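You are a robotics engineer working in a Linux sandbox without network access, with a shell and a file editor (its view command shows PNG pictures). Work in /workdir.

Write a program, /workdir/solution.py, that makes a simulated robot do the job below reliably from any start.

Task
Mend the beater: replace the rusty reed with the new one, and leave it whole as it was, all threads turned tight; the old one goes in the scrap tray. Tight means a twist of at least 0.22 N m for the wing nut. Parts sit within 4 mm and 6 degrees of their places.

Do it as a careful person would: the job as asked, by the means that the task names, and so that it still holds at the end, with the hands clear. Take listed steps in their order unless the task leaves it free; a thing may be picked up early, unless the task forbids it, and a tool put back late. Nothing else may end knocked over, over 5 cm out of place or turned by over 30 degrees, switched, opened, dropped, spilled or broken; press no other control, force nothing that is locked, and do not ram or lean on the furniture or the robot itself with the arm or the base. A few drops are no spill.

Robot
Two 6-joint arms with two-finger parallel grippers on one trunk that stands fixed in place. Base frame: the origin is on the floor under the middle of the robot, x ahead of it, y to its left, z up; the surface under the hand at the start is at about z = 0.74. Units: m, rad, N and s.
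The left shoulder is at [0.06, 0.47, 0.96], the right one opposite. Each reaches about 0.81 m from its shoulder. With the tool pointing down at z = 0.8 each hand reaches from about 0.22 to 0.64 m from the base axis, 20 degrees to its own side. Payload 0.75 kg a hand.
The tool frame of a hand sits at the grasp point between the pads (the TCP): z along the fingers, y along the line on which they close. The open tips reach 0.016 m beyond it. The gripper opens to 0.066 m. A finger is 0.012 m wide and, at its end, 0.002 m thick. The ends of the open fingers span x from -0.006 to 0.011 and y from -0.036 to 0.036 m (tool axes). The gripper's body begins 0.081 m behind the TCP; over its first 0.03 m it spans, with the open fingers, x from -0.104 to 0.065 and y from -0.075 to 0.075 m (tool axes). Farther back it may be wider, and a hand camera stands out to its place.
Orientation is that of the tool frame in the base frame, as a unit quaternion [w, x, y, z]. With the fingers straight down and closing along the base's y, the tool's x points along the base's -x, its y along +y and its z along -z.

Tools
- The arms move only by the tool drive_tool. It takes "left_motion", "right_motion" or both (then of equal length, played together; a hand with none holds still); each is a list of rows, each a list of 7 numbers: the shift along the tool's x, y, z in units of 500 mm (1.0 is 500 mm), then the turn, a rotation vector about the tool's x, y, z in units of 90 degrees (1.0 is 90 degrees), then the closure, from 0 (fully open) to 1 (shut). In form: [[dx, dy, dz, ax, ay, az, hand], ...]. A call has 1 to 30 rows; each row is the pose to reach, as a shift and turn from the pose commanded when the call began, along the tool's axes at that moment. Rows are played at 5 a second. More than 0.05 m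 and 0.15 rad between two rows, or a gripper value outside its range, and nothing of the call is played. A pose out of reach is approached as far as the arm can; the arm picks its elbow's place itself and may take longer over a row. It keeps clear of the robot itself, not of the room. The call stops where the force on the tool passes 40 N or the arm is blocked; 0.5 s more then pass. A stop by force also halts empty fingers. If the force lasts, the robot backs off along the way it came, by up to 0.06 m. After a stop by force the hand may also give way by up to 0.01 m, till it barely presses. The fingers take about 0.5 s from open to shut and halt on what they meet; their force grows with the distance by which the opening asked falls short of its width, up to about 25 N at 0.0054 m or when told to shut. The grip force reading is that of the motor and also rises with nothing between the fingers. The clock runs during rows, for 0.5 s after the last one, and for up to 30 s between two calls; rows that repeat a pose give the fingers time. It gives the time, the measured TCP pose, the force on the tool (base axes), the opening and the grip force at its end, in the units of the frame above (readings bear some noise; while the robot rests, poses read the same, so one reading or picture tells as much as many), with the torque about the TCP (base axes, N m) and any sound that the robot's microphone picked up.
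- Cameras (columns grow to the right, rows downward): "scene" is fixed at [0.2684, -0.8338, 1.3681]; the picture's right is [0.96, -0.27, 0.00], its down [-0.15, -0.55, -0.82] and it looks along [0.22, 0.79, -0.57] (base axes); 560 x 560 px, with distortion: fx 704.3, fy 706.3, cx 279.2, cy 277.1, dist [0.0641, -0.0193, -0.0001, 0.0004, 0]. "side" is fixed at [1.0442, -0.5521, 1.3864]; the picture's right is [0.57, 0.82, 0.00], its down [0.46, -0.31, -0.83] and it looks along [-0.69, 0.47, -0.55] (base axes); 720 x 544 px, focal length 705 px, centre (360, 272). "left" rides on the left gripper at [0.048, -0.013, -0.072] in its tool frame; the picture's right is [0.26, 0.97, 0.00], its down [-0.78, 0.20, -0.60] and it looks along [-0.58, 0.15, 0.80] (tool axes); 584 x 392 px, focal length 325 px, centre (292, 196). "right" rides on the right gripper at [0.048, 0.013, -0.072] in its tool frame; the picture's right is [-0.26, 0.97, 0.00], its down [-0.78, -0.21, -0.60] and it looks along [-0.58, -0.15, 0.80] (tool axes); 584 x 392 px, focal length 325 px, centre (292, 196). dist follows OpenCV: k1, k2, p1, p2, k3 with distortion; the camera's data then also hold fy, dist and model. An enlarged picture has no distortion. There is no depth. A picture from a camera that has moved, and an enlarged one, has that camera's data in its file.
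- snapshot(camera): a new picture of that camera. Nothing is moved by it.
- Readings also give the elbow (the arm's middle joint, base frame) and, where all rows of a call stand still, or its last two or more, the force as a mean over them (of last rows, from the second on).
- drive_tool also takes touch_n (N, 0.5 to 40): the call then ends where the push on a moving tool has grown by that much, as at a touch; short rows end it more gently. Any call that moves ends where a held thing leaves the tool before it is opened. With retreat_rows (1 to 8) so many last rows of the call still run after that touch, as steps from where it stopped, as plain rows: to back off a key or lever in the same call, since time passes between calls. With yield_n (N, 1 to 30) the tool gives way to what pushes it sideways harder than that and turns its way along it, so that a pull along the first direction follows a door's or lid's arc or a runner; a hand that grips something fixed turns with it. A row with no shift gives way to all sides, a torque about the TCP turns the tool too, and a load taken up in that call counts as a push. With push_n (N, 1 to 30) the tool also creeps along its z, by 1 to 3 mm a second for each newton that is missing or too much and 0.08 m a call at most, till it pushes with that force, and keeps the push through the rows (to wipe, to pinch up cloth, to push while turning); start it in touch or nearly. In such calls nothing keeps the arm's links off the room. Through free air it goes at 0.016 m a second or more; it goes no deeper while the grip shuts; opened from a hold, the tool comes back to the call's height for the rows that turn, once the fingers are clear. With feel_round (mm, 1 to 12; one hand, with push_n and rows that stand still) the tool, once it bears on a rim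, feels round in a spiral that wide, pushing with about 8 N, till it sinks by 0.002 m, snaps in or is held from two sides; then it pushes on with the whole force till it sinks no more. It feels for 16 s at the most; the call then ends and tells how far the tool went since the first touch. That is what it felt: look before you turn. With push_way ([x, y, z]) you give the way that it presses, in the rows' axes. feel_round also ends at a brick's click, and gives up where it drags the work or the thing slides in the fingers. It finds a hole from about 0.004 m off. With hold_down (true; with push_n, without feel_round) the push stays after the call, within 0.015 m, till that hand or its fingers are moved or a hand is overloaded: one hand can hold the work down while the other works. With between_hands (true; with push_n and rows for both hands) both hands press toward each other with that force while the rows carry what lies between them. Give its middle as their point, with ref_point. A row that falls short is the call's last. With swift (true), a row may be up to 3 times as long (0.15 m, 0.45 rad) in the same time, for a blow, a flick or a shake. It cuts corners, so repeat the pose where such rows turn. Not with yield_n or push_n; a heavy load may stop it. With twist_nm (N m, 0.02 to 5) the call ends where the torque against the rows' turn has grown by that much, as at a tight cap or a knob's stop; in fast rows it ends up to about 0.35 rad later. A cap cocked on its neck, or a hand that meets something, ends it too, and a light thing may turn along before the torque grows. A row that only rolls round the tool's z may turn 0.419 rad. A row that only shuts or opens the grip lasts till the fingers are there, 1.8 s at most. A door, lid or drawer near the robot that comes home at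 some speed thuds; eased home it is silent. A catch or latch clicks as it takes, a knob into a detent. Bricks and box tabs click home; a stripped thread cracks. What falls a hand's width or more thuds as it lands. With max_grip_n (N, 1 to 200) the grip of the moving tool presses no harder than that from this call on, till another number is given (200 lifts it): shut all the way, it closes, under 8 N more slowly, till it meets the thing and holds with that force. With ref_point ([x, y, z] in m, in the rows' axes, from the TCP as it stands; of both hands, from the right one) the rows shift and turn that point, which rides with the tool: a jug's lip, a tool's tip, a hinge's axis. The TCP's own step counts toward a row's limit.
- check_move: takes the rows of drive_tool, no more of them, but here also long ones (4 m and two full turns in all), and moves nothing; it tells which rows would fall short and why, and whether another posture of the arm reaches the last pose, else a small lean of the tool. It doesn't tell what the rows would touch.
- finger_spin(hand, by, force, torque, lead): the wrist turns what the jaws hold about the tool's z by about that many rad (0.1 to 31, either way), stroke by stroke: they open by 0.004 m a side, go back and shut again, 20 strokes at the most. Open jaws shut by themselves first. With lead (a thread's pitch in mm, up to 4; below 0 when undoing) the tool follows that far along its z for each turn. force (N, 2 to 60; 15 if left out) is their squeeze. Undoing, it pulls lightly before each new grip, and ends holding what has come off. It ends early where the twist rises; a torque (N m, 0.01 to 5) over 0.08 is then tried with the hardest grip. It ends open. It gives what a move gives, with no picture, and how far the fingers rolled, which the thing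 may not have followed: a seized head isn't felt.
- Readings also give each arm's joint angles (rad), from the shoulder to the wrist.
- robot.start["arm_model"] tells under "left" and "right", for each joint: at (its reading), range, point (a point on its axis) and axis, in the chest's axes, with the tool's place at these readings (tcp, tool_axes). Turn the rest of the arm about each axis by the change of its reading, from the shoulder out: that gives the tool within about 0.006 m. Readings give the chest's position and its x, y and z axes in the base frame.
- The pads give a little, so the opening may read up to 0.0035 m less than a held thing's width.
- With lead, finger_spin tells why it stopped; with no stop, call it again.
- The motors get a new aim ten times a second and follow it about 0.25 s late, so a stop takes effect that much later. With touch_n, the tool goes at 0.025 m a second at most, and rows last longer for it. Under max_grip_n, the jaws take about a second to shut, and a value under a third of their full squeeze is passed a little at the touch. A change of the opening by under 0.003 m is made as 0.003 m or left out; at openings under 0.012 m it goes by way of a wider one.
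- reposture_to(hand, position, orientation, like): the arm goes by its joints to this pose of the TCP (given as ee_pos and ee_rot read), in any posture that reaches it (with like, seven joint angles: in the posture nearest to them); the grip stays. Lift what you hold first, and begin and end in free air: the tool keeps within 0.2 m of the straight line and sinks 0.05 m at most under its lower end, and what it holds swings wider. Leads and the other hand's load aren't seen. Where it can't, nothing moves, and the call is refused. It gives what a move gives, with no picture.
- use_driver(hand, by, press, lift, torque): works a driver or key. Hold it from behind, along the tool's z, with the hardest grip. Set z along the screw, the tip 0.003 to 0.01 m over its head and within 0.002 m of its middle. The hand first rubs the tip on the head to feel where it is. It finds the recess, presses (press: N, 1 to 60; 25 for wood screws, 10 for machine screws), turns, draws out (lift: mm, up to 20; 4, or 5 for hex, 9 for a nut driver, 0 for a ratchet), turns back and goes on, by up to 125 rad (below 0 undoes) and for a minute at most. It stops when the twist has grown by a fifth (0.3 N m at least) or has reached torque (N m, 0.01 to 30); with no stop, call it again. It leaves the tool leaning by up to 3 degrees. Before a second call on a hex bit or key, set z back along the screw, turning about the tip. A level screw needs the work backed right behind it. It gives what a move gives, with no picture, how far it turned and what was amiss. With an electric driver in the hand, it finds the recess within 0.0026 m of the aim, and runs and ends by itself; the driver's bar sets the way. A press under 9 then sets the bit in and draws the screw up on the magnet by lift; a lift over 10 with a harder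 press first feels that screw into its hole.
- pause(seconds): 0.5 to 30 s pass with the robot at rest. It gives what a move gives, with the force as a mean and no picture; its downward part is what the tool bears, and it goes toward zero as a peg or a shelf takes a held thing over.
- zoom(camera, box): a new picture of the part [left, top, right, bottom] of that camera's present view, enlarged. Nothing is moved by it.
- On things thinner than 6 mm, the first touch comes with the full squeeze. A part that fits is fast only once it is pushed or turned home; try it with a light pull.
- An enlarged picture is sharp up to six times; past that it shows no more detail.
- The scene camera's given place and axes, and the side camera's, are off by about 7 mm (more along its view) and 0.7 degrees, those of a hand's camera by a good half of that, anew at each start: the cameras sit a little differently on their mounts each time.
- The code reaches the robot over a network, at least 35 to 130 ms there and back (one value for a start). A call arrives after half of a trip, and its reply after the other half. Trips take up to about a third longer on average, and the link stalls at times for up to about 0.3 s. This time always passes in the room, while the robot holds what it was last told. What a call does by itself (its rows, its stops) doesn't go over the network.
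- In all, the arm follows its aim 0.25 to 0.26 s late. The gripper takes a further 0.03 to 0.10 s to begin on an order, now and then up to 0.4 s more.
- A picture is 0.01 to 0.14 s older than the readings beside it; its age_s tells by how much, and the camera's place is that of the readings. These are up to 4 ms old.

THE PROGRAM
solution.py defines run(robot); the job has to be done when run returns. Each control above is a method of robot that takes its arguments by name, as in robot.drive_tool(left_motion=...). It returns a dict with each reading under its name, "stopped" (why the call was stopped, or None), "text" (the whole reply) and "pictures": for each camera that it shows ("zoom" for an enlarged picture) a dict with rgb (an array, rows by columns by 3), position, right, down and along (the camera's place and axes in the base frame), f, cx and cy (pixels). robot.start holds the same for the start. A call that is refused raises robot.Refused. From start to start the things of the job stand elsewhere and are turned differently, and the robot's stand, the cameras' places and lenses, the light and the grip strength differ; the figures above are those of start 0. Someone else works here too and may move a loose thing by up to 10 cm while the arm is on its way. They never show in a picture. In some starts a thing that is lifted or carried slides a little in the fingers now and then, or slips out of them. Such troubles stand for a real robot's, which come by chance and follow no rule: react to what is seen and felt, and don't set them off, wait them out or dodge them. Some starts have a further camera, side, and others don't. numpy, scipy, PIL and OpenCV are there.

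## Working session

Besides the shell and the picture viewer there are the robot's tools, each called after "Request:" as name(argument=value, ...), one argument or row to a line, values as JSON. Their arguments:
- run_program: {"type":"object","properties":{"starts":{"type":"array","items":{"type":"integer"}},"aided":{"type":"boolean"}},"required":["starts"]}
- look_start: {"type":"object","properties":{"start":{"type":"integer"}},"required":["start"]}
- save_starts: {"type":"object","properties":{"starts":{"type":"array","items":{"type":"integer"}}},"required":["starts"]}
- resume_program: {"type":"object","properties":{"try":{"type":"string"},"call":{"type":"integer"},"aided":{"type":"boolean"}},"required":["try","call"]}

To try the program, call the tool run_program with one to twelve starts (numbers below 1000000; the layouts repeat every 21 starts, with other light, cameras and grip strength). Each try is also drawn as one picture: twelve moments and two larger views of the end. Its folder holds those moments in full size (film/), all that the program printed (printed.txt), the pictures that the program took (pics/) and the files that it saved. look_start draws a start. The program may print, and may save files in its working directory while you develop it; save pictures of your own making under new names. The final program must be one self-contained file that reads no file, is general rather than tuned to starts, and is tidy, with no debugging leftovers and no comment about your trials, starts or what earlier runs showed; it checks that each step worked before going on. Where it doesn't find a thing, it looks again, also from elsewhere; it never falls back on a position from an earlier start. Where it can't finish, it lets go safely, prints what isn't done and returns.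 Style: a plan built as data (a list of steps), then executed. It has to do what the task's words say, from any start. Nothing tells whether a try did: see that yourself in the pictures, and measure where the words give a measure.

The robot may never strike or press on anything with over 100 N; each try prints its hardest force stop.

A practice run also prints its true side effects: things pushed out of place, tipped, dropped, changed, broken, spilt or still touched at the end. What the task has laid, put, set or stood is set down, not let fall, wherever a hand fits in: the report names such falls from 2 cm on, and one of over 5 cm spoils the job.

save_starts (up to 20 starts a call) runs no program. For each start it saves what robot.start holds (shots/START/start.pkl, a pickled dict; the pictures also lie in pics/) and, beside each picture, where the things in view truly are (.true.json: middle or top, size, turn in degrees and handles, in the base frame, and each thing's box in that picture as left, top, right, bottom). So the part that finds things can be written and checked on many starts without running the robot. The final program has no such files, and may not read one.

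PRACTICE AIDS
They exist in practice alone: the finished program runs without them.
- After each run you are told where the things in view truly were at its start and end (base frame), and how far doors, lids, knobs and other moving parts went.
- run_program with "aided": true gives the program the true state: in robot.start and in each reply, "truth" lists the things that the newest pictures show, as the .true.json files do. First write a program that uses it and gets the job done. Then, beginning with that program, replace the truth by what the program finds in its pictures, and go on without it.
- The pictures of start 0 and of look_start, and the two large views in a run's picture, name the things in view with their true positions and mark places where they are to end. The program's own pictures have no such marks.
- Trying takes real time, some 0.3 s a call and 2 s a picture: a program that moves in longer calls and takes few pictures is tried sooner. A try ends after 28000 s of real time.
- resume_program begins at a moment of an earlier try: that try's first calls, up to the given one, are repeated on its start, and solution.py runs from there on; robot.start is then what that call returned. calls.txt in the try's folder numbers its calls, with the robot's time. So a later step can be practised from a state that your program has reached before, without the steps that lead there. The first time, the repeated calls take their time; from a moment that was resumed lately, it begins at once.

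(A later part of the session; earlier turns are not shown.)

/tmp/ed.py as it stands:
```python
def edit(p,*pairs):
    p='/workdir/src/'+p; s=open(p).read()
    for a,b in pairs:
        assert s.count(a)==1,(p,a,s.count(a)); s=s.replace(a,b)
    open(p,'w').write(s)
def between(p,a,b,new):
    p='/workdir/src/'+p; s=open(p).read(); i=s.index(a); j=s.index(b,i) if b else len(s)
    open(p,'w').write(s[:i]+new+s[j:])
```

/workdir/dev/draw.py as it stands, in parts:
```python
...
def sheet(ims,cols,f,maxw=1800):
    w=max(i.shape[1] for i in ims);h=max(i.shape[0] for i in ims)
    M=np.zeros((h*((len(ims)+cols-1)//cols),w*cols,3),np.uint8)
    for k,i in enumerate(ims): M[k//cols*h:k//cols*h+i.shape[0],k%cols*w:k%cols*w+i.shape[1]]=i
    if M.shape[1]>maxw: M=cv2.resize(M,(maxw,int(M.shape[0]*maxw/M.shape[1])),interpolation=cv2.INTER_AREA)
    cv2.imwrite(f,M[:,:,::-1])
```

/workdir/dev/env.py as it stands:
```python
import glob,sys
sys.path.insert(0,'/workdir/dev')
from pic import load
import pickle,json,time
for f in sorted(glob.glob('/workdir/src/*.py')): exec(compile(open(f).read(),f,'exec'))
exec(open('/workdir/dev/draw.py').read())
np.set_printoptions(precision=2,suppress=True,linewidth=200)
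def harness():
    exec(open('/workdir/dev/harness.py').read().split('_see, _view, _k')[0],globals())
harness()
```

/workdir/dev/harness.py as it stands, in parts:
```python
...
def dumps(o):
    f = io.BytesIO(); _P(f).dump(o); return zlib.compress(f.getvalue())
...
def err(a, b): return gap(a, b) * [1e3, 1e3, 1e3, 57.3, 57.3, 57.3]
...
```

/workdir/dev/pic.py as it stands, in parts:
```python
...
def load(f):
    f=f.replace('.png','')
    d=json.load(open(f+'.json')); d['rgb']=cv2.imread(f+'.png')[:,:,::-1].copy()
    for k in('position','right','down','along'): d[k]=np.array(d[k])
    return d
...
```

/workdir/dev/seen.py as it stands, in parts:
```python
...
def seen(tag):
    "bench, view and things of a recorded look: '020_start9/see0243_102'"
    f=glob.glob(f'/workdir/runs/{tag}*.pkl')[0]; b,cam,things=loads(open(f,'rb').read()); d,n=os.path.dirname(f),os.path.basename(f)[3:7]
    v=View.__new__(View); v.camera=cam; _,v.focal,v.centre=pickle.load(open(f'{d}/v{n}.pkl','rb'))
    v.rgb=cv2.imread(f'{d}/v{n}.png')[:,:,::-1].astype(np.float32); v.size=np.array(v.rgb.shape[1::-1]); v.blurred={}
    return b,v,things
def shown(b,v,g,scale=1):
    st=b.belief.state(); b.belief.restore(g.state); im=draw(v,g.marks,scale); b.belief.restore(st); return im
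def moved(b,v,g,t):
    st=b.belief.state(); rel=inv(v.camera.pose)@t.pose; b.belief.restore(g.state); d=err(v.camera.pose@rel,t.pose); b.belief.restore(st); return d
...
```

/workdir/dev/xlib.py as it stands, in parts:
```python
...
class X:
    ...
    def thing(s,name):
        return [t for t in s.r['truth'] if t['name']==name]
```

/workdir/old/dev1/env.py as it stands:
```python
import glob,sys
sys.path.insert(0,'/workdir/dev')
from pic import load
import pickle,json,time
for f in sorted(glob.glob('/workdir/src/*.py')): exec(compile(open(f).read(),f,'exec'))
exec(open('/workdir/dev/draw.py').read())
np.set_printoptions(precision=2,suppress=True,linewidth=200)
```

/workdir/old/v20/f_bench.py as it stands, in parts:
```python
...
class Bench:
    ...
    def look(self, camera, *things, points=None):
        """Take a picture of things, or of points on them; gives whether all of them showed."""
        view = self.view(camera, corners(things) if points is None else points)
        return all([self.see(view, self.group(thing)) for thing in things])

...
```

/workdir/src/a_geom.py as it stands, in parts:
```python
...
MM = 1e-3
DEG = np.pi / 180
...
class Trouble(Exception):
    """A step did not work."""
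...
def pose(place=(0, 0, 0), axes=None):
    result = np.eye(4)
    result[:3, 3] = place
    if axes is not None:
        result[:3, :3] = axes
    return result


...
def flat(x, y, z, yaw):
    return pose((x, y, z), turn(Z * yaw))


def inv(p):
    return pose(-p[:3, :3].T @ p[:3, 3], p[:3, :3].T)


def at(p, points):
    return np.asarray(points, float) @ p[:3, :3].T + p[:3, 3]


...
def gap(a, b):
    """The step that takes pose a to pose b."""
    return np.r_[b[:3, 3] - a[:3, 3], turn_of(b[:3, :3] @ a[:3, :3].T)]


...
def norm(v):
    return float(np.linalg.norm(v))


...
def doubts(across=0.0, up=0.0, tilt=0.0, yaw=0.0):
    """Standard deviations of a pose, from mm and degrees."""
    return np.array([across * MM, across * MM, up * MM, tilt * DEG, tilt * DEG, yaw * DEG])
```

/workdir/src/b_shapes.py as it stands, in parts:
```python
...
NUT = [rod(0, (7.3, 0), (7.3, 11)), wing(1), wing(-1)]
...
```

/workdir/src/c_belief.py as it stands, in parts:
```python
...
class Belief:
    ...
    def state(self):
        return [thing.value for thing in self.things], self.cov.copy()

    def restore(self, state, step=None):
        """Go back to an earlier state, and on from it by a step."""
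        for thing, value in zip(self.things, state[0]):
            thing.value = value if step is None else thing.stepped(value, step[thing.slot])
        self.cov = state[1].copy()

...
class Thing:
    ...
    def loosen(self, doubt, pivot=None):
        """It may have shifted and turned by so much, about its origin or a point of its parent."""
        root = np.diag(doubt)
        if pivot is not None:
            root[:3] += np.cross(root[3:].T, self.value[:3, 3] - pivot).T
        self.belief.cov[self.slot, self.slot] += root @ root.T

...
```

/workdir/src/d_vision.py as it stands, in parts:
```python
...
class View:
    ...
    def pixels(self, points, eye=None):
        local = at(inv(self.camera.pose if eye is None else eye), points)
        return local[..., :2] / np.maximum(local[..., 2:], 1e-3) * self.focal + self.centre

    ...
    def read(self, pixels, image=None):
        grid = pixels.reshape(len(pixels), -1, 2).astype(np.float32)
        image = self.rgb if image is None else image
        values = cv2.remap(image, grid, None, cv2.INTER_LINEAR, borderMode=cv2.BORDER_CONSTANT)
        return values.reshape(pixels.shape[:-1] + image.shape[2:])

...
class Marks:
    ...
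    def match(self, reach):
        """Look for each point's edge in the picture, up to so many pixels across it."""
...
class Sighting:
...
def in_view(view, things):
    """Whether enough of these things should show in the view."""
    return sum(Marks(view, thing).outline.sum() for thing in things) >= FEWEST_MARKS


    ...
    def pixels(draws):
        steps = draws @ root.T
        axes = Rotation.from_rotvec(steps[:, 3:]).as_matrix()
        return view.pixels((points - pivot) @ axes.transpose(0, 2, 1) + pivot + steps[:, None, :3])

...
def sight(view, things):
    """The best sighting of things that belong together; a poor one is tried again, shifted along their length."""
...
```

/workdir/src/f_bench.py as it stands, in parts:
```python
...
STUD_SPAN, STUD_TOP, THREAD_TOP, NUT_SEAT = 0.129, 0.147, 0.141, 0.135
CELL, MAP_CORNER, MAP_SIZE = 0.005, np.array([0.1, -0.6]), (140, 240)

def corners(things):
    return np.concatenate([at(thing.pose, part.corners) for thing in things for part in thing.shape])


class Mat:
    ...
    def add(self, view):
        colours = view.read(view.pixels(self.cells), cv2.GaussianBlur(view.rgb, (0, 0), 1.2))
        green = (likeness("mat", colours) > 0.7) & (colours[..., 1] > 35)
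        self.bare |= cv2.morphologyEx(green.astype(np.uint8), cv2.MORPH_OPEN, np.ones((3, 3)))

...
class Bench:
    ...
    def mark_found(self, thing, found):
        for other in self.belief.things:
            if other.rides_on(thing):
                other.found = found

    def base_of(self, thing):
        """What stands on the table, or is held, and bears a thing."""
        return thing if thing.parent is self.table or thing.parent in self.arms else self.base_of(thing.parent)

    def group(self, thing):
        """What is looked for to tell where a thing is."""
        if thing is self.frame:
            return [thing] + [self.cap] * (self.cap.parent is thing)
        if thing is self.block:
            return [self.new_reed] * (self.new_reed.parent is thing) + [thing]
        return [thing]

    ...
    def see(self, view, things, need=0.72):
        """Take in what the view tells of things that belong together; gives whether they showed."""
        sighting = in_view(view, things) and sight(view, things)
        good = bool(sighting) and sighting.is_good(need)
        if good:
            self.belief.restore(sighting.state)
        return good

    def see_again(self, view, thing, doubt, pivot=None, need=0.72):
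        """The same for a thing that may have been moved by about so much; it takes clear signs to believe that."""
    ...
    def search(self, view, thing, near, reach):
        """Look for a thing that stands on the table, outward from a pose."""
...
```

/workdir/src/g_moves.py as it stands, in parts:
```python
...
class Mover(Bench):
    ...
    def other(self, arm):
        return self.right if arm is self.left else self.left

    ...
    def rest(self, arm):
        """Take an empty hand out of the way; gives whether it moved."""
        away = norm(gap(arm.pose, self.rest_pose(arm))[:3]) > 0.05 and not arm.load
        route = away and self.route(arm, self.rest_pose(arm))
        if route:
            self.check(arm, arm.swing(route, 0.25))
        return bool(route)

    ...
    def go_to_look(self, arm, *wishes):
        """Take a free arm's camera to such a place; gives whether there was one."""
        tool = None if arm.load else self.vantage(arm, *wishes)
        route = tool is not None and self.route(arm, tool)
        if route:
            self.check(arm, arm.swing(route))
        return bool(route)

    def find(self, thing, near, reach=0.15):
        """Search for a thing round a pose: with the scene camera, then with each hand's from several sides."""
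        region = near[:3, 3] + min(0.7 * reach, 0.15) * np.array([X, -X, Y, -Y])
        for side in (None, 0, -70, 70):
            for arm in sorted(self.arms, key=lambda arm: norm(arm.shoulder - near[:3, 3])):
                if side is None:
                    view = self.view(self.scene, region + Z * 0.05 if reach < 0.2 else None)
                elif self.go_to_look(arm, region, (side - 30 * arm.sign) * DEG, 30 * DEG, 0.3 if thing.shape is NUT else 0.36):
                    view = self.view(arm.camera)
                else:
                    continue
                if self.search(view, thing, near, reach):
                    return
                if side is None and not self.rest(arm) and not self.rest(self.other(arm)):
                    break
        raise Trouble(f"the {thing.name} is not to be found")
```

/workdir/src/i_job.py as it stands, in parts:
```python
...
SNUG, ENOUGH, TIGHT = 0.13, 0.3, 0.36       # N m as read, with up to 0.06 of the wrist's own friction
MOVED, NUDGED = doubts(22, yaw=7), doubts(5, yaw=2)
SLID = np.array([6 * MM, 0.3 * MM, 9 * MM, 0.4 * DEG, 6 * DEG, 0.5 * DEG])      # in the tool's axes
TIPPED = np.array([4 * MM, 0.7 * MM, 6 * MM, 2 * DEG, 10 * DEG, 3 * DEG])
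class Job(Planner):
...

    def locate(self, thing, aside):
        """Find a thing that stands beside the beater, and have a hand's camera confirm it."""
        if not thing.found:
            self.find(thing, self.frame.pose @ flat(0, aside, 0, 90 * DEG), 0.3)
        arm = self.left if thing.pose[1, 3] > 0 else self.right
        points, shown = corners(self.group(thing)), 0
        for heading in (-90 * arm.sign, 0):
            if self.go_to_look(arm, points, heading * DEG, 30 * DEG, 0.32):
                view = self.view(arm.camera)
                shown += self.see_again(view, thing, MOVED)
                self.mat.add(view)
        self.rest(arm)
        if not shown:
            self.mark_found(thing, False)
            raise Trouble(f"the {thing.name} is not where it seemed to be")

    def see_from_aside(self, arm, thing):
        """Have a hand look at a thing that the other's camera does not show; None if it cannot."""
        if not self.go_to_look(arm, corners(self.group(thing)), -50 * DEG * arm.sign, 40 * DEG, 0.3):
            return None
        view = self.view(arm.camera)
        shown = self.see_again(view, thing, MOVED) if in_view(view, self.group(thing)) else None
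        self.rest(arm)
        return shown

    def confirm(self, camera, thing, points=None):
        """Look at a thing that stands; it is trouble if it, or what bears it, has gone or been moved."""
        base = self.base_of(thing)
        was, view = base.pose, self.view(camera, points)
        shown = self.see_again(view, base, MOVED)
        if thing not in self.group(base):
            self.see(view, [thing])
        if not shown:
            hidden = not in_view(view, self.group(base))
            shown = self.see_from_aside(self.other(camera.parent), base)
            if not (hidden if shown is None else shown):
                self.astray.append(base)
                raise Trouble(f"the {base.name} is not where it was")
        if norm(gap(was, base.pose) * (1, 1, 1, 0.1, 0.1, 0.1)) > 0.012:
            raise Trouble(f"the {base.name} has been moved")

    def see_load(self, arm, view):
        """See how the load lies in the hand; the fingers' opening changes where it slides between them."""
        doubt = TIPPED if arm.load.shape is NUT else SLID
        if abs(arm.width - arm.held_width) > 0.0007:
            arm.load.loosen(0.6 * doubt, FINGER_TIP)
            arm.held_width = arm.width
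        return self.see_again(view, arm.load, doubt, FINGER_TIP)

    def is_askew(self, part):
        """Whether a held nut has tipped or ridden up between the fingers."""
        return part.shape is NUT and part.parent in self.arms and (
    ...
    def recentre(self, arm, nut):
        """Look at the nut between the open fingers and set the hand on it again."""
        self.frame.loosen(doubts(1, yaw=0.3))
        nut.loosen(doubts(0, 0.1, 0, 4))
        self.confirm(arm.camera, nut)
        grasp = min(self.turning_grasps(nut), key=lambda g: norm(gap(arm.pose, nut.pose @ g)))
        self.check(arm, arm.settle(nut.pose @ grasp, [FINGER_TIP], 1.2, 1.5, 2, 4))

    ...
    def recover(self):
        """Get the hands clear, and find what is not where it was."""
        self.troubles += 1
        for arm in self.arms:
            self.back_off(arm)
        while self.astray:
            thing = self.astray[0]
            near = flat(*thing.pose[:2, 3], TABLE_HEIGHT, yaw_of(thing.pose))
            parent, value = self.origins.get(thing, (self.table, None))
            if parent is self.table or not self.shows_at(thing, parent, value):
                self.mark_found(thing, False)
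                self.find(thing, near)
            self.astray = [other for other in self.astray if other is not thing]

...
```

```bash
cd /workdir && export OMP_NUM_THREADS=1 OPENBLAS_NUM_THREADS=1 && grep -v "stroke\|see_load\|align" runs/022_start105/trace.txt | cut -c1-170 | head -60; grep -n "nut" runs/022_start104/sees.txt | cut -c1-190 | head -40
```

```text
[0] find the beater call 0 t 0
18 TROUBLE ('the beater is not to be found',) <module>>run>carry_out>survey>find
[1] find the new reed call 55 t 580
[2] find the scrap tray call 61 t 626
[3] bring the beater within reach call 69 t 667
77 shut_on right beater w0.0332
[4] take off the right nut call 86 t 726
141 shut_on right right nut w0.0369
[5] take off the left nut call 151 t 898
203 shut_on left left nut w0.0369
[6] take off the cap call 212 t 1041
223 shut_on right cap w0.0335
[7] lay the rusty reed in the tray call 232 t 1078
244 shut_on left rusty reed w0.0074
[8] set the new reed in the frame call 253 t 1130
262 shut_on right new reed w0.0065
315 TROUBLE ('no arm can take the new reed to the frame',) <module>>run>carry_out>fit_reed>take_for_frame
316 TROUBLE ('no arm can take the new reed to the frame',) <module>>run>carry_out>fit_reed>take_for_frame
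317 TROUBLE ('no arm can take the new reed to the frame',) <module>>run>carry_out>fit_reed>take_for_frame
318 TROUBLE ('no arm can take the new reed to the frame',) <module>>run>carry_out>fit_reed>take_for_frame
end 318 1284.9
27:see0061_027 right right nut ok=True n=36 share=0.91 surprise=0.2 moved=[ 0.   -0.02 -0.16  0.   -0.01 -0.03] prior=[0.18 0.17 0.51 0.11 0.12 3.  ] 0.0s
29:see0063_029 right right nut ok=True n=51 share=0.93 surprise=0.4 moved=[ 0.05  0.   -0.16 -0.01  0.    0.09] prior=[0.17 0.12 0.39 0.07 0.11 0.35] 0.0s
31:see0065_031 right right nut ok=True n=62 share=0.92 surprise=0.8 moved=[-0.02  0.01 -0.1  -0.01 -0.02  0.02] prior=[0.15 0.11 0.29 0.06 0.1  0.23] 0.0s
33:see0068_033 right right nut ok=True n=66 share=0.91 surprise=0.6 moved=[-0.05 -0.03 -0.06  0.   -0.04  0.8 ] prior=[0.16 0.18 0.38 0.08 0.11 4.01] 0.0s
35:see0076_035 right right nut ok=True n=75 share=0.84 surprise=0.4 moved=[-0.05 -0.03  0.04  0.01 -0.03  0.78] prior=[0.17 0.19 0.41 0.08 0.12 4.01] 0.0s
37:see0085_037 right right nut ok=True n=76 share=0.87 surprise=0.5 moved=[-0.06 -0.    0.2   0.02 -0.04  0.48] prior=[0.17 0.22 0.42 0.09 0.12 4.01] 0.0s
39:see0093_039 right right nut ok=True n=76 share=0.87 surprise=0.3 moved=[-0.04 -0.03  0.06  0.01 -0.03  0.86] prior=[0.17 0.22 0.42 0.09 0.11 4.02] 0.0s
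41:see0101_041 right right nut ok=True n=81 share=0.86 surprise=2.6 moved=[-0.04 -0.08 -0.42 -0.02 -0.04  0.39] prior=[0.16 0.22 0.41 0.09 0.1  4.02] 0.0s
42:see0107_042 right right nut ok=True n=66 share=1.00 surprise=2.4 moved=[-0.53  0.98  0.74  1.47 -0.02  0.8 ] prior=[1.11 1.29 0.93 1.66 1.66 1.69] 0.4s
44:see0110_044 right right nut ok=True n=66 share=0.96 surprise=1.2 moved=[ 0.15 -0.08 -0.29 -0.45  0.03 -0.27] prior=[0.2  0.12 0.43 0.6  0.49 0.42] 0.0s
45:see0115_045 right right nut ok=True n=47 share=0.86 surprise=0.5 moved=[ 0.45 -0.63  0.01  0.   -0.01 -0.77] prior=[1.67 1.7  0.62 0.16 0.15 1.54] 0.5s
47:see0118_047 left  left nut ok=True n=39 share=0.87 surprise=5.3 moved=[-0.42 -0.4   0.77  0.08 -0.03  0.33] prior=[0.28 0.18 0.61 0.1  0.15 3.  ] 0.0s
49:see0120_049 left  left nut ok=False n=58 share=0.63 surprise=2.5 moved=[ 0.05 -0.17  0.13  0.05  0.05 -0.2 ] prior=[0.25 0.18 0.5  0.09 0.15 0.45] 0.0s
51:see0122_051 left  left nut ok=False n=71 share=0.54 surprise=0.6 moved=[-0.01 -0.09  0.12  0.02  0.02 -0.08] prior=[0.23 0.17 0.43 0.08 0.15 0.45] 0.0s
53:see0125_053 left  left nut ok=False n=76 share=0.48 surprise=0.6 moved=[ 0.07 -0.08  0.16  0.04  0.03 -0.23] prior=[0.13 0.19 0.33 0.08 0.08 4.02] 0.0s
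55:see0134_055 left  left nut ok=True n=81 share=0.72 surprise=2.3 moved=[ 0.09 -0.16  0.3   0.07  0.   -5.86] prior=[0.18 0.21 0.4  0.09 0.09 5.67] 0.4s
57:see0143_057 left  left nut ok=False n=85 share=0.52 surprise=1.3 moved=[-0.07 -0.08  0.02  0.03 -0.03  3.99] prior=[0.17 0.2  0.35 0.08 0.09 4.02] 0.0s
59:see0152_059 left  left nut ok=False n=42 share=0.51 surprise=7.6 moved=[ 0.24 -0.7   0.43  0.19  0.05  2.97] prior=[0.25 0.29 0.38 0.09 0.1  4.02] 0.0s
61:see0154_061 left  left nut ok=False n=69 share=0.45 surprise=0.7 moved=[ 0.06  0.09 -0.09 -0.02  0.02 -1.95] prior=[0.14 0.18 0.4  0.09 0.08 4.02] 0.0s
63:see0156_063 left  left nut ok=False n=83 share=0.33 surprise=0.3 moved=[ 0.    0.07 -0.09 -0.02  0.    0.69] prior=[0.13 0.18 0.35 0.08 0.06 4.02] 0.0s
65:see0162_065 left  left nut ok=False n=46 share=0.55 surprise=0.2 moved=[-0.02 -0.06  0.05  0.01 -0.01  0.02] prior=[0.14 0.16 0.35 0.06 0.06 4.02] 0.0s
67:see0164_067 left  left nut ok=False n=70 share=0.52 surprise=0.1 moved=[-0.02  0.03  0.02 -0.01 -0.   -0.47] prior=[0.11 0.15 0.39 0.06 0.06 4.02] 0.0s
69:see0166_069 left  left nut ok=False n=87 share=0.30 surprise=0.4 moved=[-0.01  0.07 -0.1  -0.02 -0.   -0.7 ] prior=[0.11 0.14 0.35 0.06 0.05 4.02] 0.0s
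71:see0172_071 left  left nut ok=False n=46 share=0.55 surprise=1.1 moved=[ 0.08 -0.1   0.05  0.01  0.    0.77] prior=[0.13 0.14 0.36 0.05 0.05 4.02] 0.0s
73:see0174_073 left  left nut ok=False n=69 share=0.50 surprise=1.0 moved=[ 0.03 -0.05  0.29  0.01 -0.   -1.42] prior=[0.11 0.14 0.39 0.05 0.05 4.02] 0.0s
75:see0176_075 left  left nut ok=False n=87 share=0.32 surprise=1.6 moved=[-0.02  0.1  -0.3  -0.03  0.   -0.98] prior=[0.11 0.14 0.35 0.06 0.05 4.02] 0.0s
77:see0182_077 left  left nut ok=False n=46 share=0.53 surprise=1.5 moved=[-0.04 -0.13  0.17  0.02 -0.01  1.1 ] prior=[0.15 0.14 0.35 0.05 0.05 4.02] 0.0s
79:see0184_079 left  left nut ok=False n=71 share=0.41 surprise=0.3 moved=[ 0.03 -0.03  0.11  0.01  0.   -1.06] prior=[0.12 0.15 0.39 0.05 0.05 4.02] 0.0s
81:see0186_081 left  left nut ok=False n=93 share=0.37 surprise=0.2 moved=[-0.05  0.    0.01  0.   -0.01  0.11] prior=[0.12 0.15 0.36 0.05 0.05 4.02] 0.0s
```

```bash
cd /workdir && export OMP_NUM_THREADS=1 OPENBLAS_NUM_THREADS=1 && sed -n 46,53p runs/022_start104/sees.txt | cut -c1-200; cat > /tmp/t.py <<'E'
exec(open('/workdir/dev/seen.py').read())
ims=[]
for tag in ('see0118_047','see0122_051'):
    b,v,th=seen('022_start104/'+tag)
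    g=sight(v,th+[b.frame,b.cap]); print(g.share,g.count,g.surprise,moved(b,v,g,th[0]))
    ims.append(shown(b,v,g,2))
    g=sight(v,th); im=shown(b,v,g,8); c=(v.pixels(th[0].pose[:3,3]+Z*.01)*8).astype(int); ims.append(im[max(c[1]-392,0):c[1]+392,c[0]-584:c[0]+584])
    for d in (0.5,1,2):
        st=b.belief.state(); th[0].loosen(doubts(d,d,0,8)); g=sight(v,th); print(d,g.share,g.surprise,moved(b,v,g,th[0])); b.belief.restore(st)
sheet(ims,2,'/tmp/a.png',1700)
E
python /tmp/t.py
```

```text
see0118_046 left  beater+cap ok=True n=80 share=0.90 surprise=5.9 moved=[ 3.54 -0.04  0.41  0.02 -0.29 -0.03] prior=[1.55 1.5  0.96 0.2  0.2  0.19] 0.5s
see0118_047 left  left nut ok=True n=39 share=0.87 surprise=5.3 moved=[-0.42 -0.4   0.77  0.08 -0.03  0.33] prior=[0.28 0.18 0.61 0.1  0.15 3.  ] 0.0s
see0120_048 left  beater+cap ok=True n=73 share=0.85 surprise=0.6 moved=[ 1.35  0.79  0.46 -0.04  0.03  0.19] prior=[4.49 4.48 0.8  0.15 0.17 1.41] 0.8s
see0120_049 left  left nut ok=False n=58 share=0.63 surprise=2.5 moved=[ 0.05 -0.17  0.13  0.05  0.05 -0.2 ] prior=[0.25 0.18 0.5  0.09 0.15 0.45] 0.0s
see0122_050 left  beater+cap ok=True n=76 share=0.78 surprise=2.5 moved=[ 0.35 -0.63  0.78 -0.09 -0.01 -0.01] prior=[0.76 0.61 0.68 0.12 0.16 0.21] 0.1s
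see0122_051 left  left nut ok=False n=71 share=0.54 surprise=0.6 moved=[-0.01 -0.09  0.12  0.02  0.02 -0.08] prior=[0.23 0.17 0.43 0.08 0.15 0.45] 0.0s
see0125_052 left  beater+cap ok=True n=203 share=0.90 surprise=5.3 moved=[-1.19 -0.68  1.19 -0.07  0.06  0.35] prior=[1.48 1.4  0.85 0.18 0.18 0.38] 0.6s
see0125_053 left  left nut ok=False n=76 share=0.48 surprise=0.6 moved=[ 0.07 -0.08  0.16  0.04  0.03 -0.23] prior=[0.13 0.19 0.33 0.08 0.08 4.02] 0.0s
0.8775981524249422 116 6.173436355865567 [-0.46 -0.37  0.86  0.15 -0.02  0.47]
0.5 0.8695652173913044 3.1192401320707157 [-0.52 -0.77  0.81  0.02 -0.01  0.9 ]
1 0.8891454965357968 2.7997834997768916 [-0.81 -0.84  1.56  0.    0.02  0.74]
2 0.9307359307359306 3.8696245637569704 [-1.45 -0.94  3.73 -0.    0.02  0.51]
0.6633209687977308 149 1.3803954515254597 [-0.06 -0.15  0.29  0.03  0.03 -0.13]
0.5 0.8050221565731168 4.538323609725038 [-0.   -1.07  0.55  0.02 -0.02  0.46]
1 0.8762886597938145 3.114448478322594 [-0.57 -1.26  1.33  0.01 -0.04 -0.19]
2 0.8883248730964466 1.4441921865654717 [-0.9  -1.37  1.83  0.01 -0.02 -0.42]
```

View /tmp/a.png

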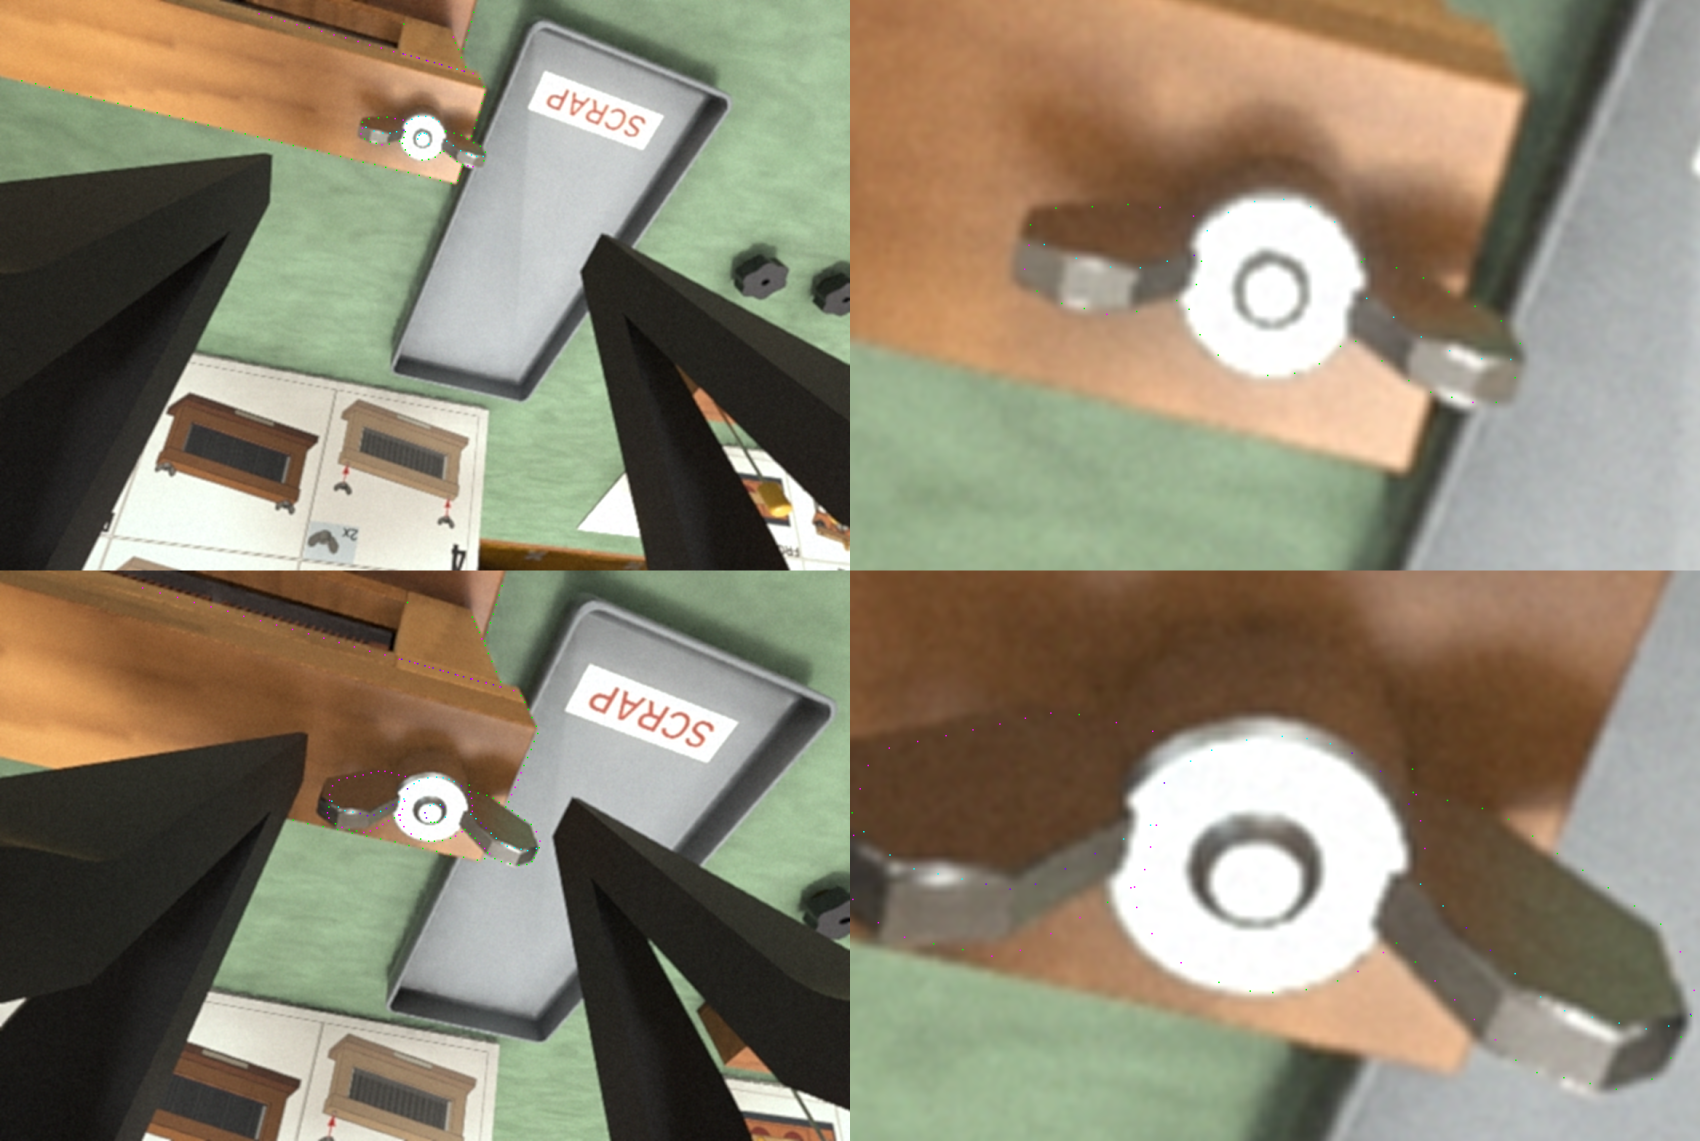

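```bash
cd /workdir && export OMP_NUM_THREADS=1 OPENBLAS_NUM_THREADS=1 && cat dev/rel.py | head -20; cat > /tmp/t.py <<'E'
exec(open('/workdir/dev/seen.py').read())
for d in ('022_start104','022_start105','022_start102','022_start108'):
  L={i:r for i,t,k,r in pickle.load(open(f'/workdir/runs/{d}/log.pkl','rb'))}
  last=None
  for i in sorted(L):
    T=L[i].get('truth')
    if not T or i>200: continue
    fr=[t for t in T if t['name']=='loom beater']
    if not fr: continue
    fr=fr[0]; F=flat(*fr['centre'],fr['yaw']*DEG)
    s=' '.join(f"{t['name'][:8]}{(at(inv(F),t['centre'])/MM).round(1)}{(t['yaw']-fr['yaw']):.0f}" for t in T if t['name'] in('reed cap',))
    if s!=last: print(d,i,np.array(fr['centre'])/MM,fr['yaw'],s)
    last=s
E
python /tmp/t.py | awk '{c[$1]++; if(c[$1]<9)print}'; python - <<'E'
import json;print(json.dumps(json.load(open('/workdir/shots/0/pics/'+[f for f in __import__('os').listdir('/workdir/shots/0/pics') if 'scene' in f and 'true' in f][0])))[:900])
E
```

```text
# load's true offset from the beater along a log
import pickle,sys,numpy as np
np.set_printoptions(precision=1,suppress=True,linewidth=220)
L=pickle.load(open(sys.argv[1]+'/log.pkl','rb')); a,z=int(sys.argv[2]),int(sys.argv[3]); name=sys.argv[4]; B=None; out=[]
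for n,tool,k,r in L:
    for t in r.get('truth',[]):
        if t['name']=='loom beater': B=t
    if not a<=n<=z: continue
    if tool!='drive_tool': out.append('|'); continue
    s='left' if 'left_motion' in k else 'right'
    c=[t for t in r['truth'] if t['name']==name]
    if not c or B is None: out.append(f'{n}?'); continue
    t=min(c,key=lambda t:np.linalg.norm(np.array(t['centre'])-r[s+'_ee_pos'])); d=(np.array(t['centre'])-B['centre'])*1e3
    y=np.radians(B['yaw']+90); d[:2]=np.array([[np.cos(y),np.sin(y)],[-np.sin(y),np.cos(y)]])@d[:2]
    out.append(f"{n}{s[0]}{len(k[s+'_motion'])}({d[0]:.0f},{d[1]:.0f},{d[2]+73:.0f};{(t['yaw']-B['yaw']+90)%180-90:.0f}/{t['tilt']})"+('STOP' if r['stopped'] else '')+(r.get('heard') or ''))
print(' '.join(out))
022_start104 1 [460. -55. 813.] -90.0 reed cap[ 0.  0. 50.]0
022_start104 51 [430. -55. 814.] -92.0 reed cap[ 0. -1. 50.]0
022_start104 52 [392. -32. 813.] -88.0 reed cap[ 0.  0. 50.]0
022_start104 53 [373. -32. 814.] -91.0 reed cap[ 0. -2. 50.]0
022_start104 54 [351. -22. 814.] -90.0 reed cap[ 0.  0. 49.]0
022_start104 55 [350. -22. 813.] -90.0 reed cap[ 0.  0. 50.]0
022_start104 70 [351. -23. 814.] -90.0 reed cap[ 0.  0. 49.]0
022_start104 71 [351. -23. 813.] -90.0 reed cap[ 0.  0. 50.]0
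022_start105 1 [ 510. -155.  813.] -90.0 reed cap[ 0.  0. 50.]0
022_start105 78 [ 392. -135.  814.] -77.0 reed cap[-0.2 -1.  49. ]0
022_start105 79 [ 386. -132.  814.] -76.0 reed cap[ 0.  0. 49.]0
022_start105 80 [347. -81. 813.] -72.0 reed cap[ 0.  0. 50.]0
022_start105 81 [335. -65. 813.] -70.0 reed cap[ 0.9 -0.3 50. ]0
022_start105 82 [333. -66. 813.] -70.0 reed cap[ 0.  0. 50.]0
022_start105 104 [334. -66. 813.] -70.0 reed cap[-0.3 -0.9 50. ]0
022_start105 105 [334. -66. 813.] -70.0 reed cap[ 0.  0. 50.]0
022_start102 1 [410.  -5. 813.] -90.0 reed cap[ 0.  0. 50.]0
022_start102 47 [396. -11. 814.] -95.0 reed cap[ 0.1 -1.  49. ]0
022_start102 48 [382.  -4. 813.] -96.0 reed cap[ 0.  0. 50.]0
022_start102 49 [368.  -9. 814.] -99.0 reed cap[ 0.2 -1.  49. ]0
022_start102 50 [365.  -9. 814.] -100.0 reed cap[-0.  0. 49.]0
022_start102 51 [349.  -1. 813.] -100.0 reed cap[ 0.  0. 50.]0
022_start102 94 [351.  -5. 813.] -102.0 reed cap[ 0. -0. 50.]0
022_start102 122 [351.  -5. 813.] -102.0 reed cap[ 0.2 -1.  50. ]0
022_start108 1 [460.  45. 813.] -90.0 reed cap[ 0.  0. 50.]0
022_start108 49 [424.  56. 814.] -89.0 reed cap[-0. -1. 49.]0
022_start108 50 [405.  44. 814.] -91.0 reed cap[ 0.  0. 49.]0
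022_start108 51 [365.  50. 814.] -91.0 reed cap[ 0. -1. 49.]0
022_start108 52 [351.  44. 814.] -92.0 reed cap[ 0.  0. 49.]0
022_start108 53 [352.  44. 813.] -92.0 reed cap[ 0.  0. 50.]0
022_start108 70 [351.  42. 813.] -93.0 reed cap[ 0. -0. 50.]0
022_start108 72 [352.  41. 814.] -93.0 reed cap[-0.1  1.  49. ]0
{"time_s": 0.0, "things": [{"name": "new reed", "centre": [0.488, -0.389, 0.795], "size": [0.228, 0.012, 0.09], "yaw": -9.0, "tilt": 0, "foot_top_z": [0.75, 0.84], "box": [259, 416, 490, 506]}, {"name": "reed cap", "centre": [0.51, -0.155, 0.863], "size": [0.292, 0.034, 0.024], "yaw": -90.0, "tilt": 0, "foot_top_z": [0.851, 0.875], "box": [276, 211, 379, 364]}, {"name": "wing nut", "centre": [0.51, -0.026, 0.885], "size": [0.04, 0.015, 0.021], "yaw": -90.0, "tilt": 0, "foot_top_z": [0.875, 0.896], "box": [286, 199, 297, 220]}, {"name": "wing nut", "centre": [0.51, -0.284, 0.885], "size": [0.04, 0.015, 0.021], "yaw": -90.0, "tilt": 0, "foot_top_z": [0.875, 0.896], "box": [351, 309, 369, 339]}, {"name": "rusty reed", "centre": [0.51, -0.155, 0.815], "size": [0.228, 0.012, 0.09], "yaw": -90.0, "tilt": 0, "foot_top_z": [0.77, 0.86], "box": [290, 261, 340, 374]}, {"name": "scrap", "top": [0.5
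```

```bash
cd /workdir && export OMP_NUM_THREADS=1 OPENBLAS_NUM_THREADS=1 && cat > /tmp/t.py <<'E'
exec(open('/workdir/dev/seen.py').read())
import re,random
random.seed(int(sys.argv[1]))
tags=[]
for f in sorted(glob.glob('/workdir/runs/022*/sees.txt')):
    for l in open(f):
        m=re.match(r'(see\d+_\d+) (\S+) +(.*?) ok=(\w+) n=(\d+) share=([\d.]+)',l)
        if m and m[3].endswith('nut'): tags.append((f.split('/')[3]+'/'+m[1],float(m[6])))
random.shuffle(tags); R=[]
for tag,old in tags[:260]:
    b,v,th=seen(tag); nut=th[0]
    if nut.parent is not b.frame or v.camera.parent is None: continue
    st=b.belief.state(); rel=inv(v.camera.pose)@nut.pose; row=[old]
    for xy,z in ((1,0),(1,0.7)):
        b.belief.restore(st); b.frame.loosen(doubts(xy,z)); ok=b.see_again(v,nut,doubts(0,1.5,0,30),need=0.3); g=sight(v,[nut]); d=err(v.camera.pose@rel,nut.pose)
        row+=[g.share,norm(d[:2]),d[2],d[5]]
    R.append(row)
    if row[5]<0.75 or abs(row[8])>6 or row[6]>1.5: print(tag,np.array(row),flush=True)
R=np.array(R); print(len(R)); print(np.percentile(R,[0,2,10,50,90,98,100],axis=0))
E
python /tmp/t.py 1
```

```text
022_start104/see0162_065 [ 0.55  0.94  1.1  -0.33 27.25  0.88  0.59  0.42 27.66]
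022_start115/see0404_206 [ 0.89  0.91  1.87 -1.29 -0.39  0.91  1.87 -1.29 -0.39]
022_start105/see0130_036 [ 0.56  0.88  2.3   1.21 -2.5   0.9   2.36  2.19 -2.02]
022_start104/see0143_057 [ 0.52  0.96  1.21  0.56 11.89  0.94  0.79  1.22 11.98]
022_start105/see0120_034 [ 0.62  0.87  2.21  1.01 -0.33  0.9   2.55  1.63 -0.31]
022_start117/see0365_179 [ 0.92  0.91  1.76 -0.86 -0.08  0.91  1.76 -0.86 -0.08]
022_start104/see0120_049 [ 0.63  0.94  1.58  1.86 -0.45  0.94  1.58  1.88 -0.39]
022_start104/see0172_071 [ 0.55  0.83  0.61  0.1  37.28  0.83  0.87 -0.43 37.04]
022_start105/see0099_030 [ 0.57  0.88  2.    1.2  -0.92  0.93  2.17  2.35 -0.67]
022_start104/see0154_061 [ 0.45  0.88  1.22  0.93 26.77  0.91  0.89  0.3  27.41]
022_start102/see0346_170 [ 0.93  0.94  1.66 -0.89 -0.19  0.94  1.69 -0.9  -0.19]
022_start104/see0164_067 [ 0.52  0.91  1.19  0.71 27.05  0.93  1.16  0.35 26.94]
022_start104/see0182_077 [ 0.53  0.82  0.97 -0.04 32.58  0.82  0.99 -0.06 32.54]
022_start104/see0122_051 [0.54 0.91 1.41 0.55 0.73 0.92 1.6  0.95 0.02]
022_start105/see0110_032 [ 0.44  0.89  2.41  0.98 -0.81  0.89  2.92  1.76 -0.96]
022_start115/see0405_208 [ 0.93  0.93  1.67  0.13  0.18  0.9   1.57 -0.26  0.15]
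022_start104/see0184_079 [ 0.41  0.88  0.62  0.78 32.96  0.88  0.7   0.59 32.78]
Still running in the background as job /tmp/bash_jobs.1000/ec15e936b97a (pid 8141).
```

```bash
cat /tmp/bash_jobs.1000/ec15e936b97a/stdout | tail -14; cat /tmp/bash_jobs.1000/ec15e936b97a/rc; ps aux | grep "t.py" | head -3
```

```text
022_start104/see0164_067 [ 0.52  0.91  1.19  0.71 27.05  0.93  1.16  0.35 26.94]
022_start104/see0182_077 [ 0.53  0.82  0.97 -0.04 32.58  0.82  0.99 -0.06 32.54]
022_start104/see0122_051 [0.54 0.91 1.41 0.55 0.73 0.92 1.6  0.95 0.02]
022_start105/see0110_032 [ 0.44  0.89  2.41  0.98 -0.81  0.89  2.92  1.76 -0.96]
022_start115/see0405_208 [ 0.93  0.93  1.67  0.13  0.18  0.9   1.57 -0.26  0.15]
022_start104/see0184_079 [ 0.41  0.88  0.62  0.78 32.96  0.88  0.7   0.59 32.78]
150
[[ 0.41  0.79  0.01 -1.66 -3.44  0.81  0.02 -1.85 -3.45]
 [ 0.52  0.82  0.05 -1.06 -2.51  0.83  0.03 -1.15 -2.29]
 [ 0.78  0.87  0.09 -0.24 -0.92  0.87  0.09 -0.55 -0.96]
 [ 0.93  0.93  0.24 -0.02  0.01  0.93  0.28 -0.06 -0.  ]
 [ 0.97  0.97  1.19  0.25  1.14  0.97  1.13  0.5   1.12]
 [ 0.98  0.99  2.    1.01 27.35  0.99  2.17  1.89 27.76]
 [ 1.    1.    2.41  1.86 37.28  1.    2.92  2.59 37.04]]
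0
agent     8276  0.0  0.0   4320  2632 ?        S    03:31   0:00 grep t.py
```

```bash
cd /workdir && export OMP_NUM_THREADS=1 OPENBLAS_NUM_THREADS=1 && python - <<'E'
exec(open('/tmp/ed.py').read())
between('g_moves.py','    def find(self, thing, near, reach=0.15):',None,'''    def verify(self, thing):
        """Have a hand's camera look at a thing from two sides; gives whether it showed, or None without a look."""
        arm = min(self.arms, key=lambda arm: norm(arm.shoulder - thing.pose[:3, 3]) + bool(arm.load))
        points, small, shown = corners(self.group(thing)), thing.shape is NUT, []
        for heading in (-90 * arm.sign, 0):
            if self.go_to_look(arm, points, heading * DEG, 30 * DEG, 0.2 if small else 0.32):
                view = self.view(arm.camera, points if small else None)
                shown.append(self.see_again(view, thing, MOVED))
                self.mat.add(view)
        self.rest(arm)
        return any(shown) if shown else None

    def find(self, thing, near, reach=0.15):
        """Search for a thing round a pose: with the scene camera, then with each hand's from several sides."""
        region = near[:3, 3] + min(0.7 * reach, 0.15) * np.array([X, -X, Y, -Y])
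        for side in (None, 0, -70, 70):
            for arm in sorted(self.arms, key=lambda arm: norm(arm.shoulder - near[:3, 3])):
                if side is None:
                    view = self.view(self.scene, region + Z * 0.05 if reach < 0.2 else None)
                elif self.go_to_look(arm, region, (side - 30 * arm.sign) * DEG, 30 * DEG, 0.3 if thing.shape is NUT else 0.36):
                    view = self.view(arm.camera)
                else:
                    continue
                before = self.belief.state()
                if self.search(view, thing, near, reach):
                    if self.verify(thing) is not False:
                        return
                    self.belief.restore(before)
                    self.mark_found(thing, False)
                if side is None and not self.rest(arm) and not self.rest(self.other(arm)):
                    break
        raise Trouble(f"the {thing.name} is not to be found")
''')
edit('i_job.py',('MOVED, NUDGED = doubts(22, yaw=7), doubts(5, yaw=2)\n',''))
edit('f_bench.py',('CELL, MAP_CORNER','MOVED, NUDGED = doubts(22, yaw=7), doubts(5, yaw=2)\nCELL, MAP_CORNER'))
between('i_job.py','    def locate(self','    def see_from_aside','''    def locate(self, thing, aside):
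        """Find a thing that stands beside the beater."""
        if not thing.found:
            self.find(thing, self.frame.pose @ flat(0, aside, 0, 90 * DEG), 0.3)

''')
between('i_job.py','    def confirm(self','    def see_load','''    def confirm(self, camera, thing, points=None):
        """Look at a thing that stands; it is trouble if it, or what bears it, has gone or been moved."""
        base = self.base_of(thing)
        was, view = base.pose, self.view(camera, points)
        shown = self.see_again(view, base, MOVED)
        if thing.shape is NUT and base is self.frame and in_view(view, [thing]):
            base.loosen(doubts(1))                    # a nut tells best where its stud is
            if self.see_again(view, thing, doubts(0, 1.5, 0, 30)):
                shown = True
            elif shown and points is None:
                self.miss(thing)
        elif thing not in self.group(base):
            self.see(view, [thing])
        if not shown:
            hidden = not in_view(view, self.group(base))
            shown = self.see_from_aside(self.other(camera.parent), base)
            if not (hidden if shown is None else shown):
                self.miss(base)
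        if norm(gap(was, base.pose) * (1, 1, 1, 0.1, 0.1, 0.1)) > 0.012:
            raise Trouble(f"the {base.name} has been moved")

    def miss(self, thing):
        self.astray.append(thing)
        raise Trouble(f"the {thing.name} is not where it was")

''')
edit('i_job.py',('''        self.frame.loosen(doubts(1, yaw=0.3))
        nut.loosen(doubts(0, 0.1, 0, 4))''','''        self.frame.loosen(doubts(0.7, yaw=0.3))
        nut.loosen(doubts(0, 0.1, 0, 4))'''),
('parent, value = self.origins.get(thing, (self.table, None))','parent, value = self.origins.get(thing, (thing.parent, thing.value))'))
E
sed -n '/^262/,$p' runs/022_start105/trace.txt | cut -c1-150; python dev/rel.py runs/022_start105 262 318 'new reed'; ls runs/022_start105/see03*.jpg | tr '\n' ' ' | sed 's/runs.022_start105.//g'
```

```text
262 shut_on right new reed w0.0065
264 see_load True w0.0065 [  3.22   0.21  68.41 127.13 127.24  -0.25]
266 see_load True w0.0065 [   3.46   -0.01   68.13 -127.05 -127.26    0.3 ]
269 see_load True w0.0065 [   3.54    0.05   68.01 -126.95 -127.28    0.44]
271 see_load True w0.0065 [   3.46    0.17   67.96 -127.04 -127.35    0.44]
271 align [0.34 0.39 0.67 0.02 0.39 0.32]
275 see_load True w0.0065 [ -1.63   0.27  66.41 124.11 124.87   5.52]
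277 see_load True w0.0065 [ -3.2    2.64  67.22 123.16 124.87   2.62]
280 see_load True w0.0065 [ -4.12   3.12  67.11 122.8  124.07   3.16]
282 see_load True w0.0065 [ -4.7    3.22  67.06 122.66 123.6    3.67]
284 see_load True w0.0065 [ -5.15   3.28  67.02 122.56 123.26   4.04]
284 align [-0.29  0.21  0.29 -0.18  0.22  1.52]
289 see_load True w0.0065 [ -8.58   3.14  66.28 120.83 121.07   8.16]
291 see_load True w0.0065 [ -9.08   3.08  66.12 120.52 120.73   8.83]
293 see_load True w0.0065 [ -9.31   3.09  66.03 120.4  120.59   9.09]
293 align [ 0.63 -0.36  0.15  0.51 -0.36  1.3 ]
298 see_load True w0.0062 [-12.98   2.96  64.8  118.27 118.17  13.45]
300 see_load True w0.0062 [-13.47   2.9   64.58 117.96 117.82  14.12]
303 see_load True w0.0062 [-13.65   2.89  64.47 117.87 117.67  14.37]
303 align [-0.09  0.1  -0.47 -0.35  0.11  1.17]
308 see_load True w0.0062 [-13.72   2.79  64.46 117.93 117.66  14.54]
311 see_load False w0.0062 [-13.72   2.8   64.46 117.93 117.65  14.54]
312 see_load True w0.0062 [-40.66   2.04  38.43 106.45 104.88  34.08]
312 TROUBLE ('the new reed has caught on the frame',) fit_reed>fit>enter>g>align
315 TROUBLE ('no arm can take the new reed to the frame',) <module>>run>carry_out>fit_reed>take_for_frame
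316 TROUBLE ('no arm can take the new reed to the frame',) <module>>run>carry_out>fit_reed>take_for_frame
317 TROUBLE ('no arm can take the new reed to the frame',) <module>>run>carry_out>fit_reed>take_for_frame
318 TROUBLE ('no arm can take the new reed to the frame',) <module>>run>carry_out>fit_reed>take_for_frame
end 318 1284.9
262r4(45,-352,55;63/0) 263r8(44,-352,93;63/0) | 265r27(-45,-1,179;0/1) | 267r8(1,-3,162;0/0) 268r2(3,-2,159;0/1) | 270r9(0,-2,157;0/1) | 272r9(2,-4,155;1/1) 273r9(0,-3,154;0/1) 274r5(-0,-1,146;0/5) | 276r5(-0,-4,155;0/2) | 278r9(2,-4,158;1/2) 279r9(1,-3,155;1/2) | 281r9(1,-3,156;1/2) | 283r9(0,-2,157;1/1) | 285r9(1,-3,153;1/1) 286r9(2,-5,153;0/2) 287r9(1,-4,152;0/2) 288r4(0,-3,148;1/4) | 290r4(-1,-5,157;1/1) | 292r9(1,-6,156;0/1) | 294r9(2,-7,154;0/1) 295r9(1,-8,152;0/2) 296r9(0,-6,153;0/2) 297r4(-1,-5,148;1/4) | 299r4(0,-5,156;0/1) | 301r9(1,-9,157;0/0) 302r9(1,-7,156;0/1) | 304r9(2,-8,154;0/1) 305r9(-1,-8,152;0/2) 306r9(1,-9,152;0/2) 307r4(1,-9,148;0/4) | 309l23(-1,-8,146;1/5) 310r13(0,-3,121;2/18) | | 313l3(1,-3,116;1/21) 314l7(1,-3,116;1/21) 315r8(3,-4,127;0/17) 316l3(3,-4,127;0/17) 317l3(3,-4,128;0/16) 318l3(4,-4,128;0/16)
see0300_108.jpg see0300_109.jpg see0303_110.jpg see0303_111.jpg see0308_112.jpg see0308_113.jpg see0311_114.jpg see0312_115.jpg see0312_116.jpg 
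```

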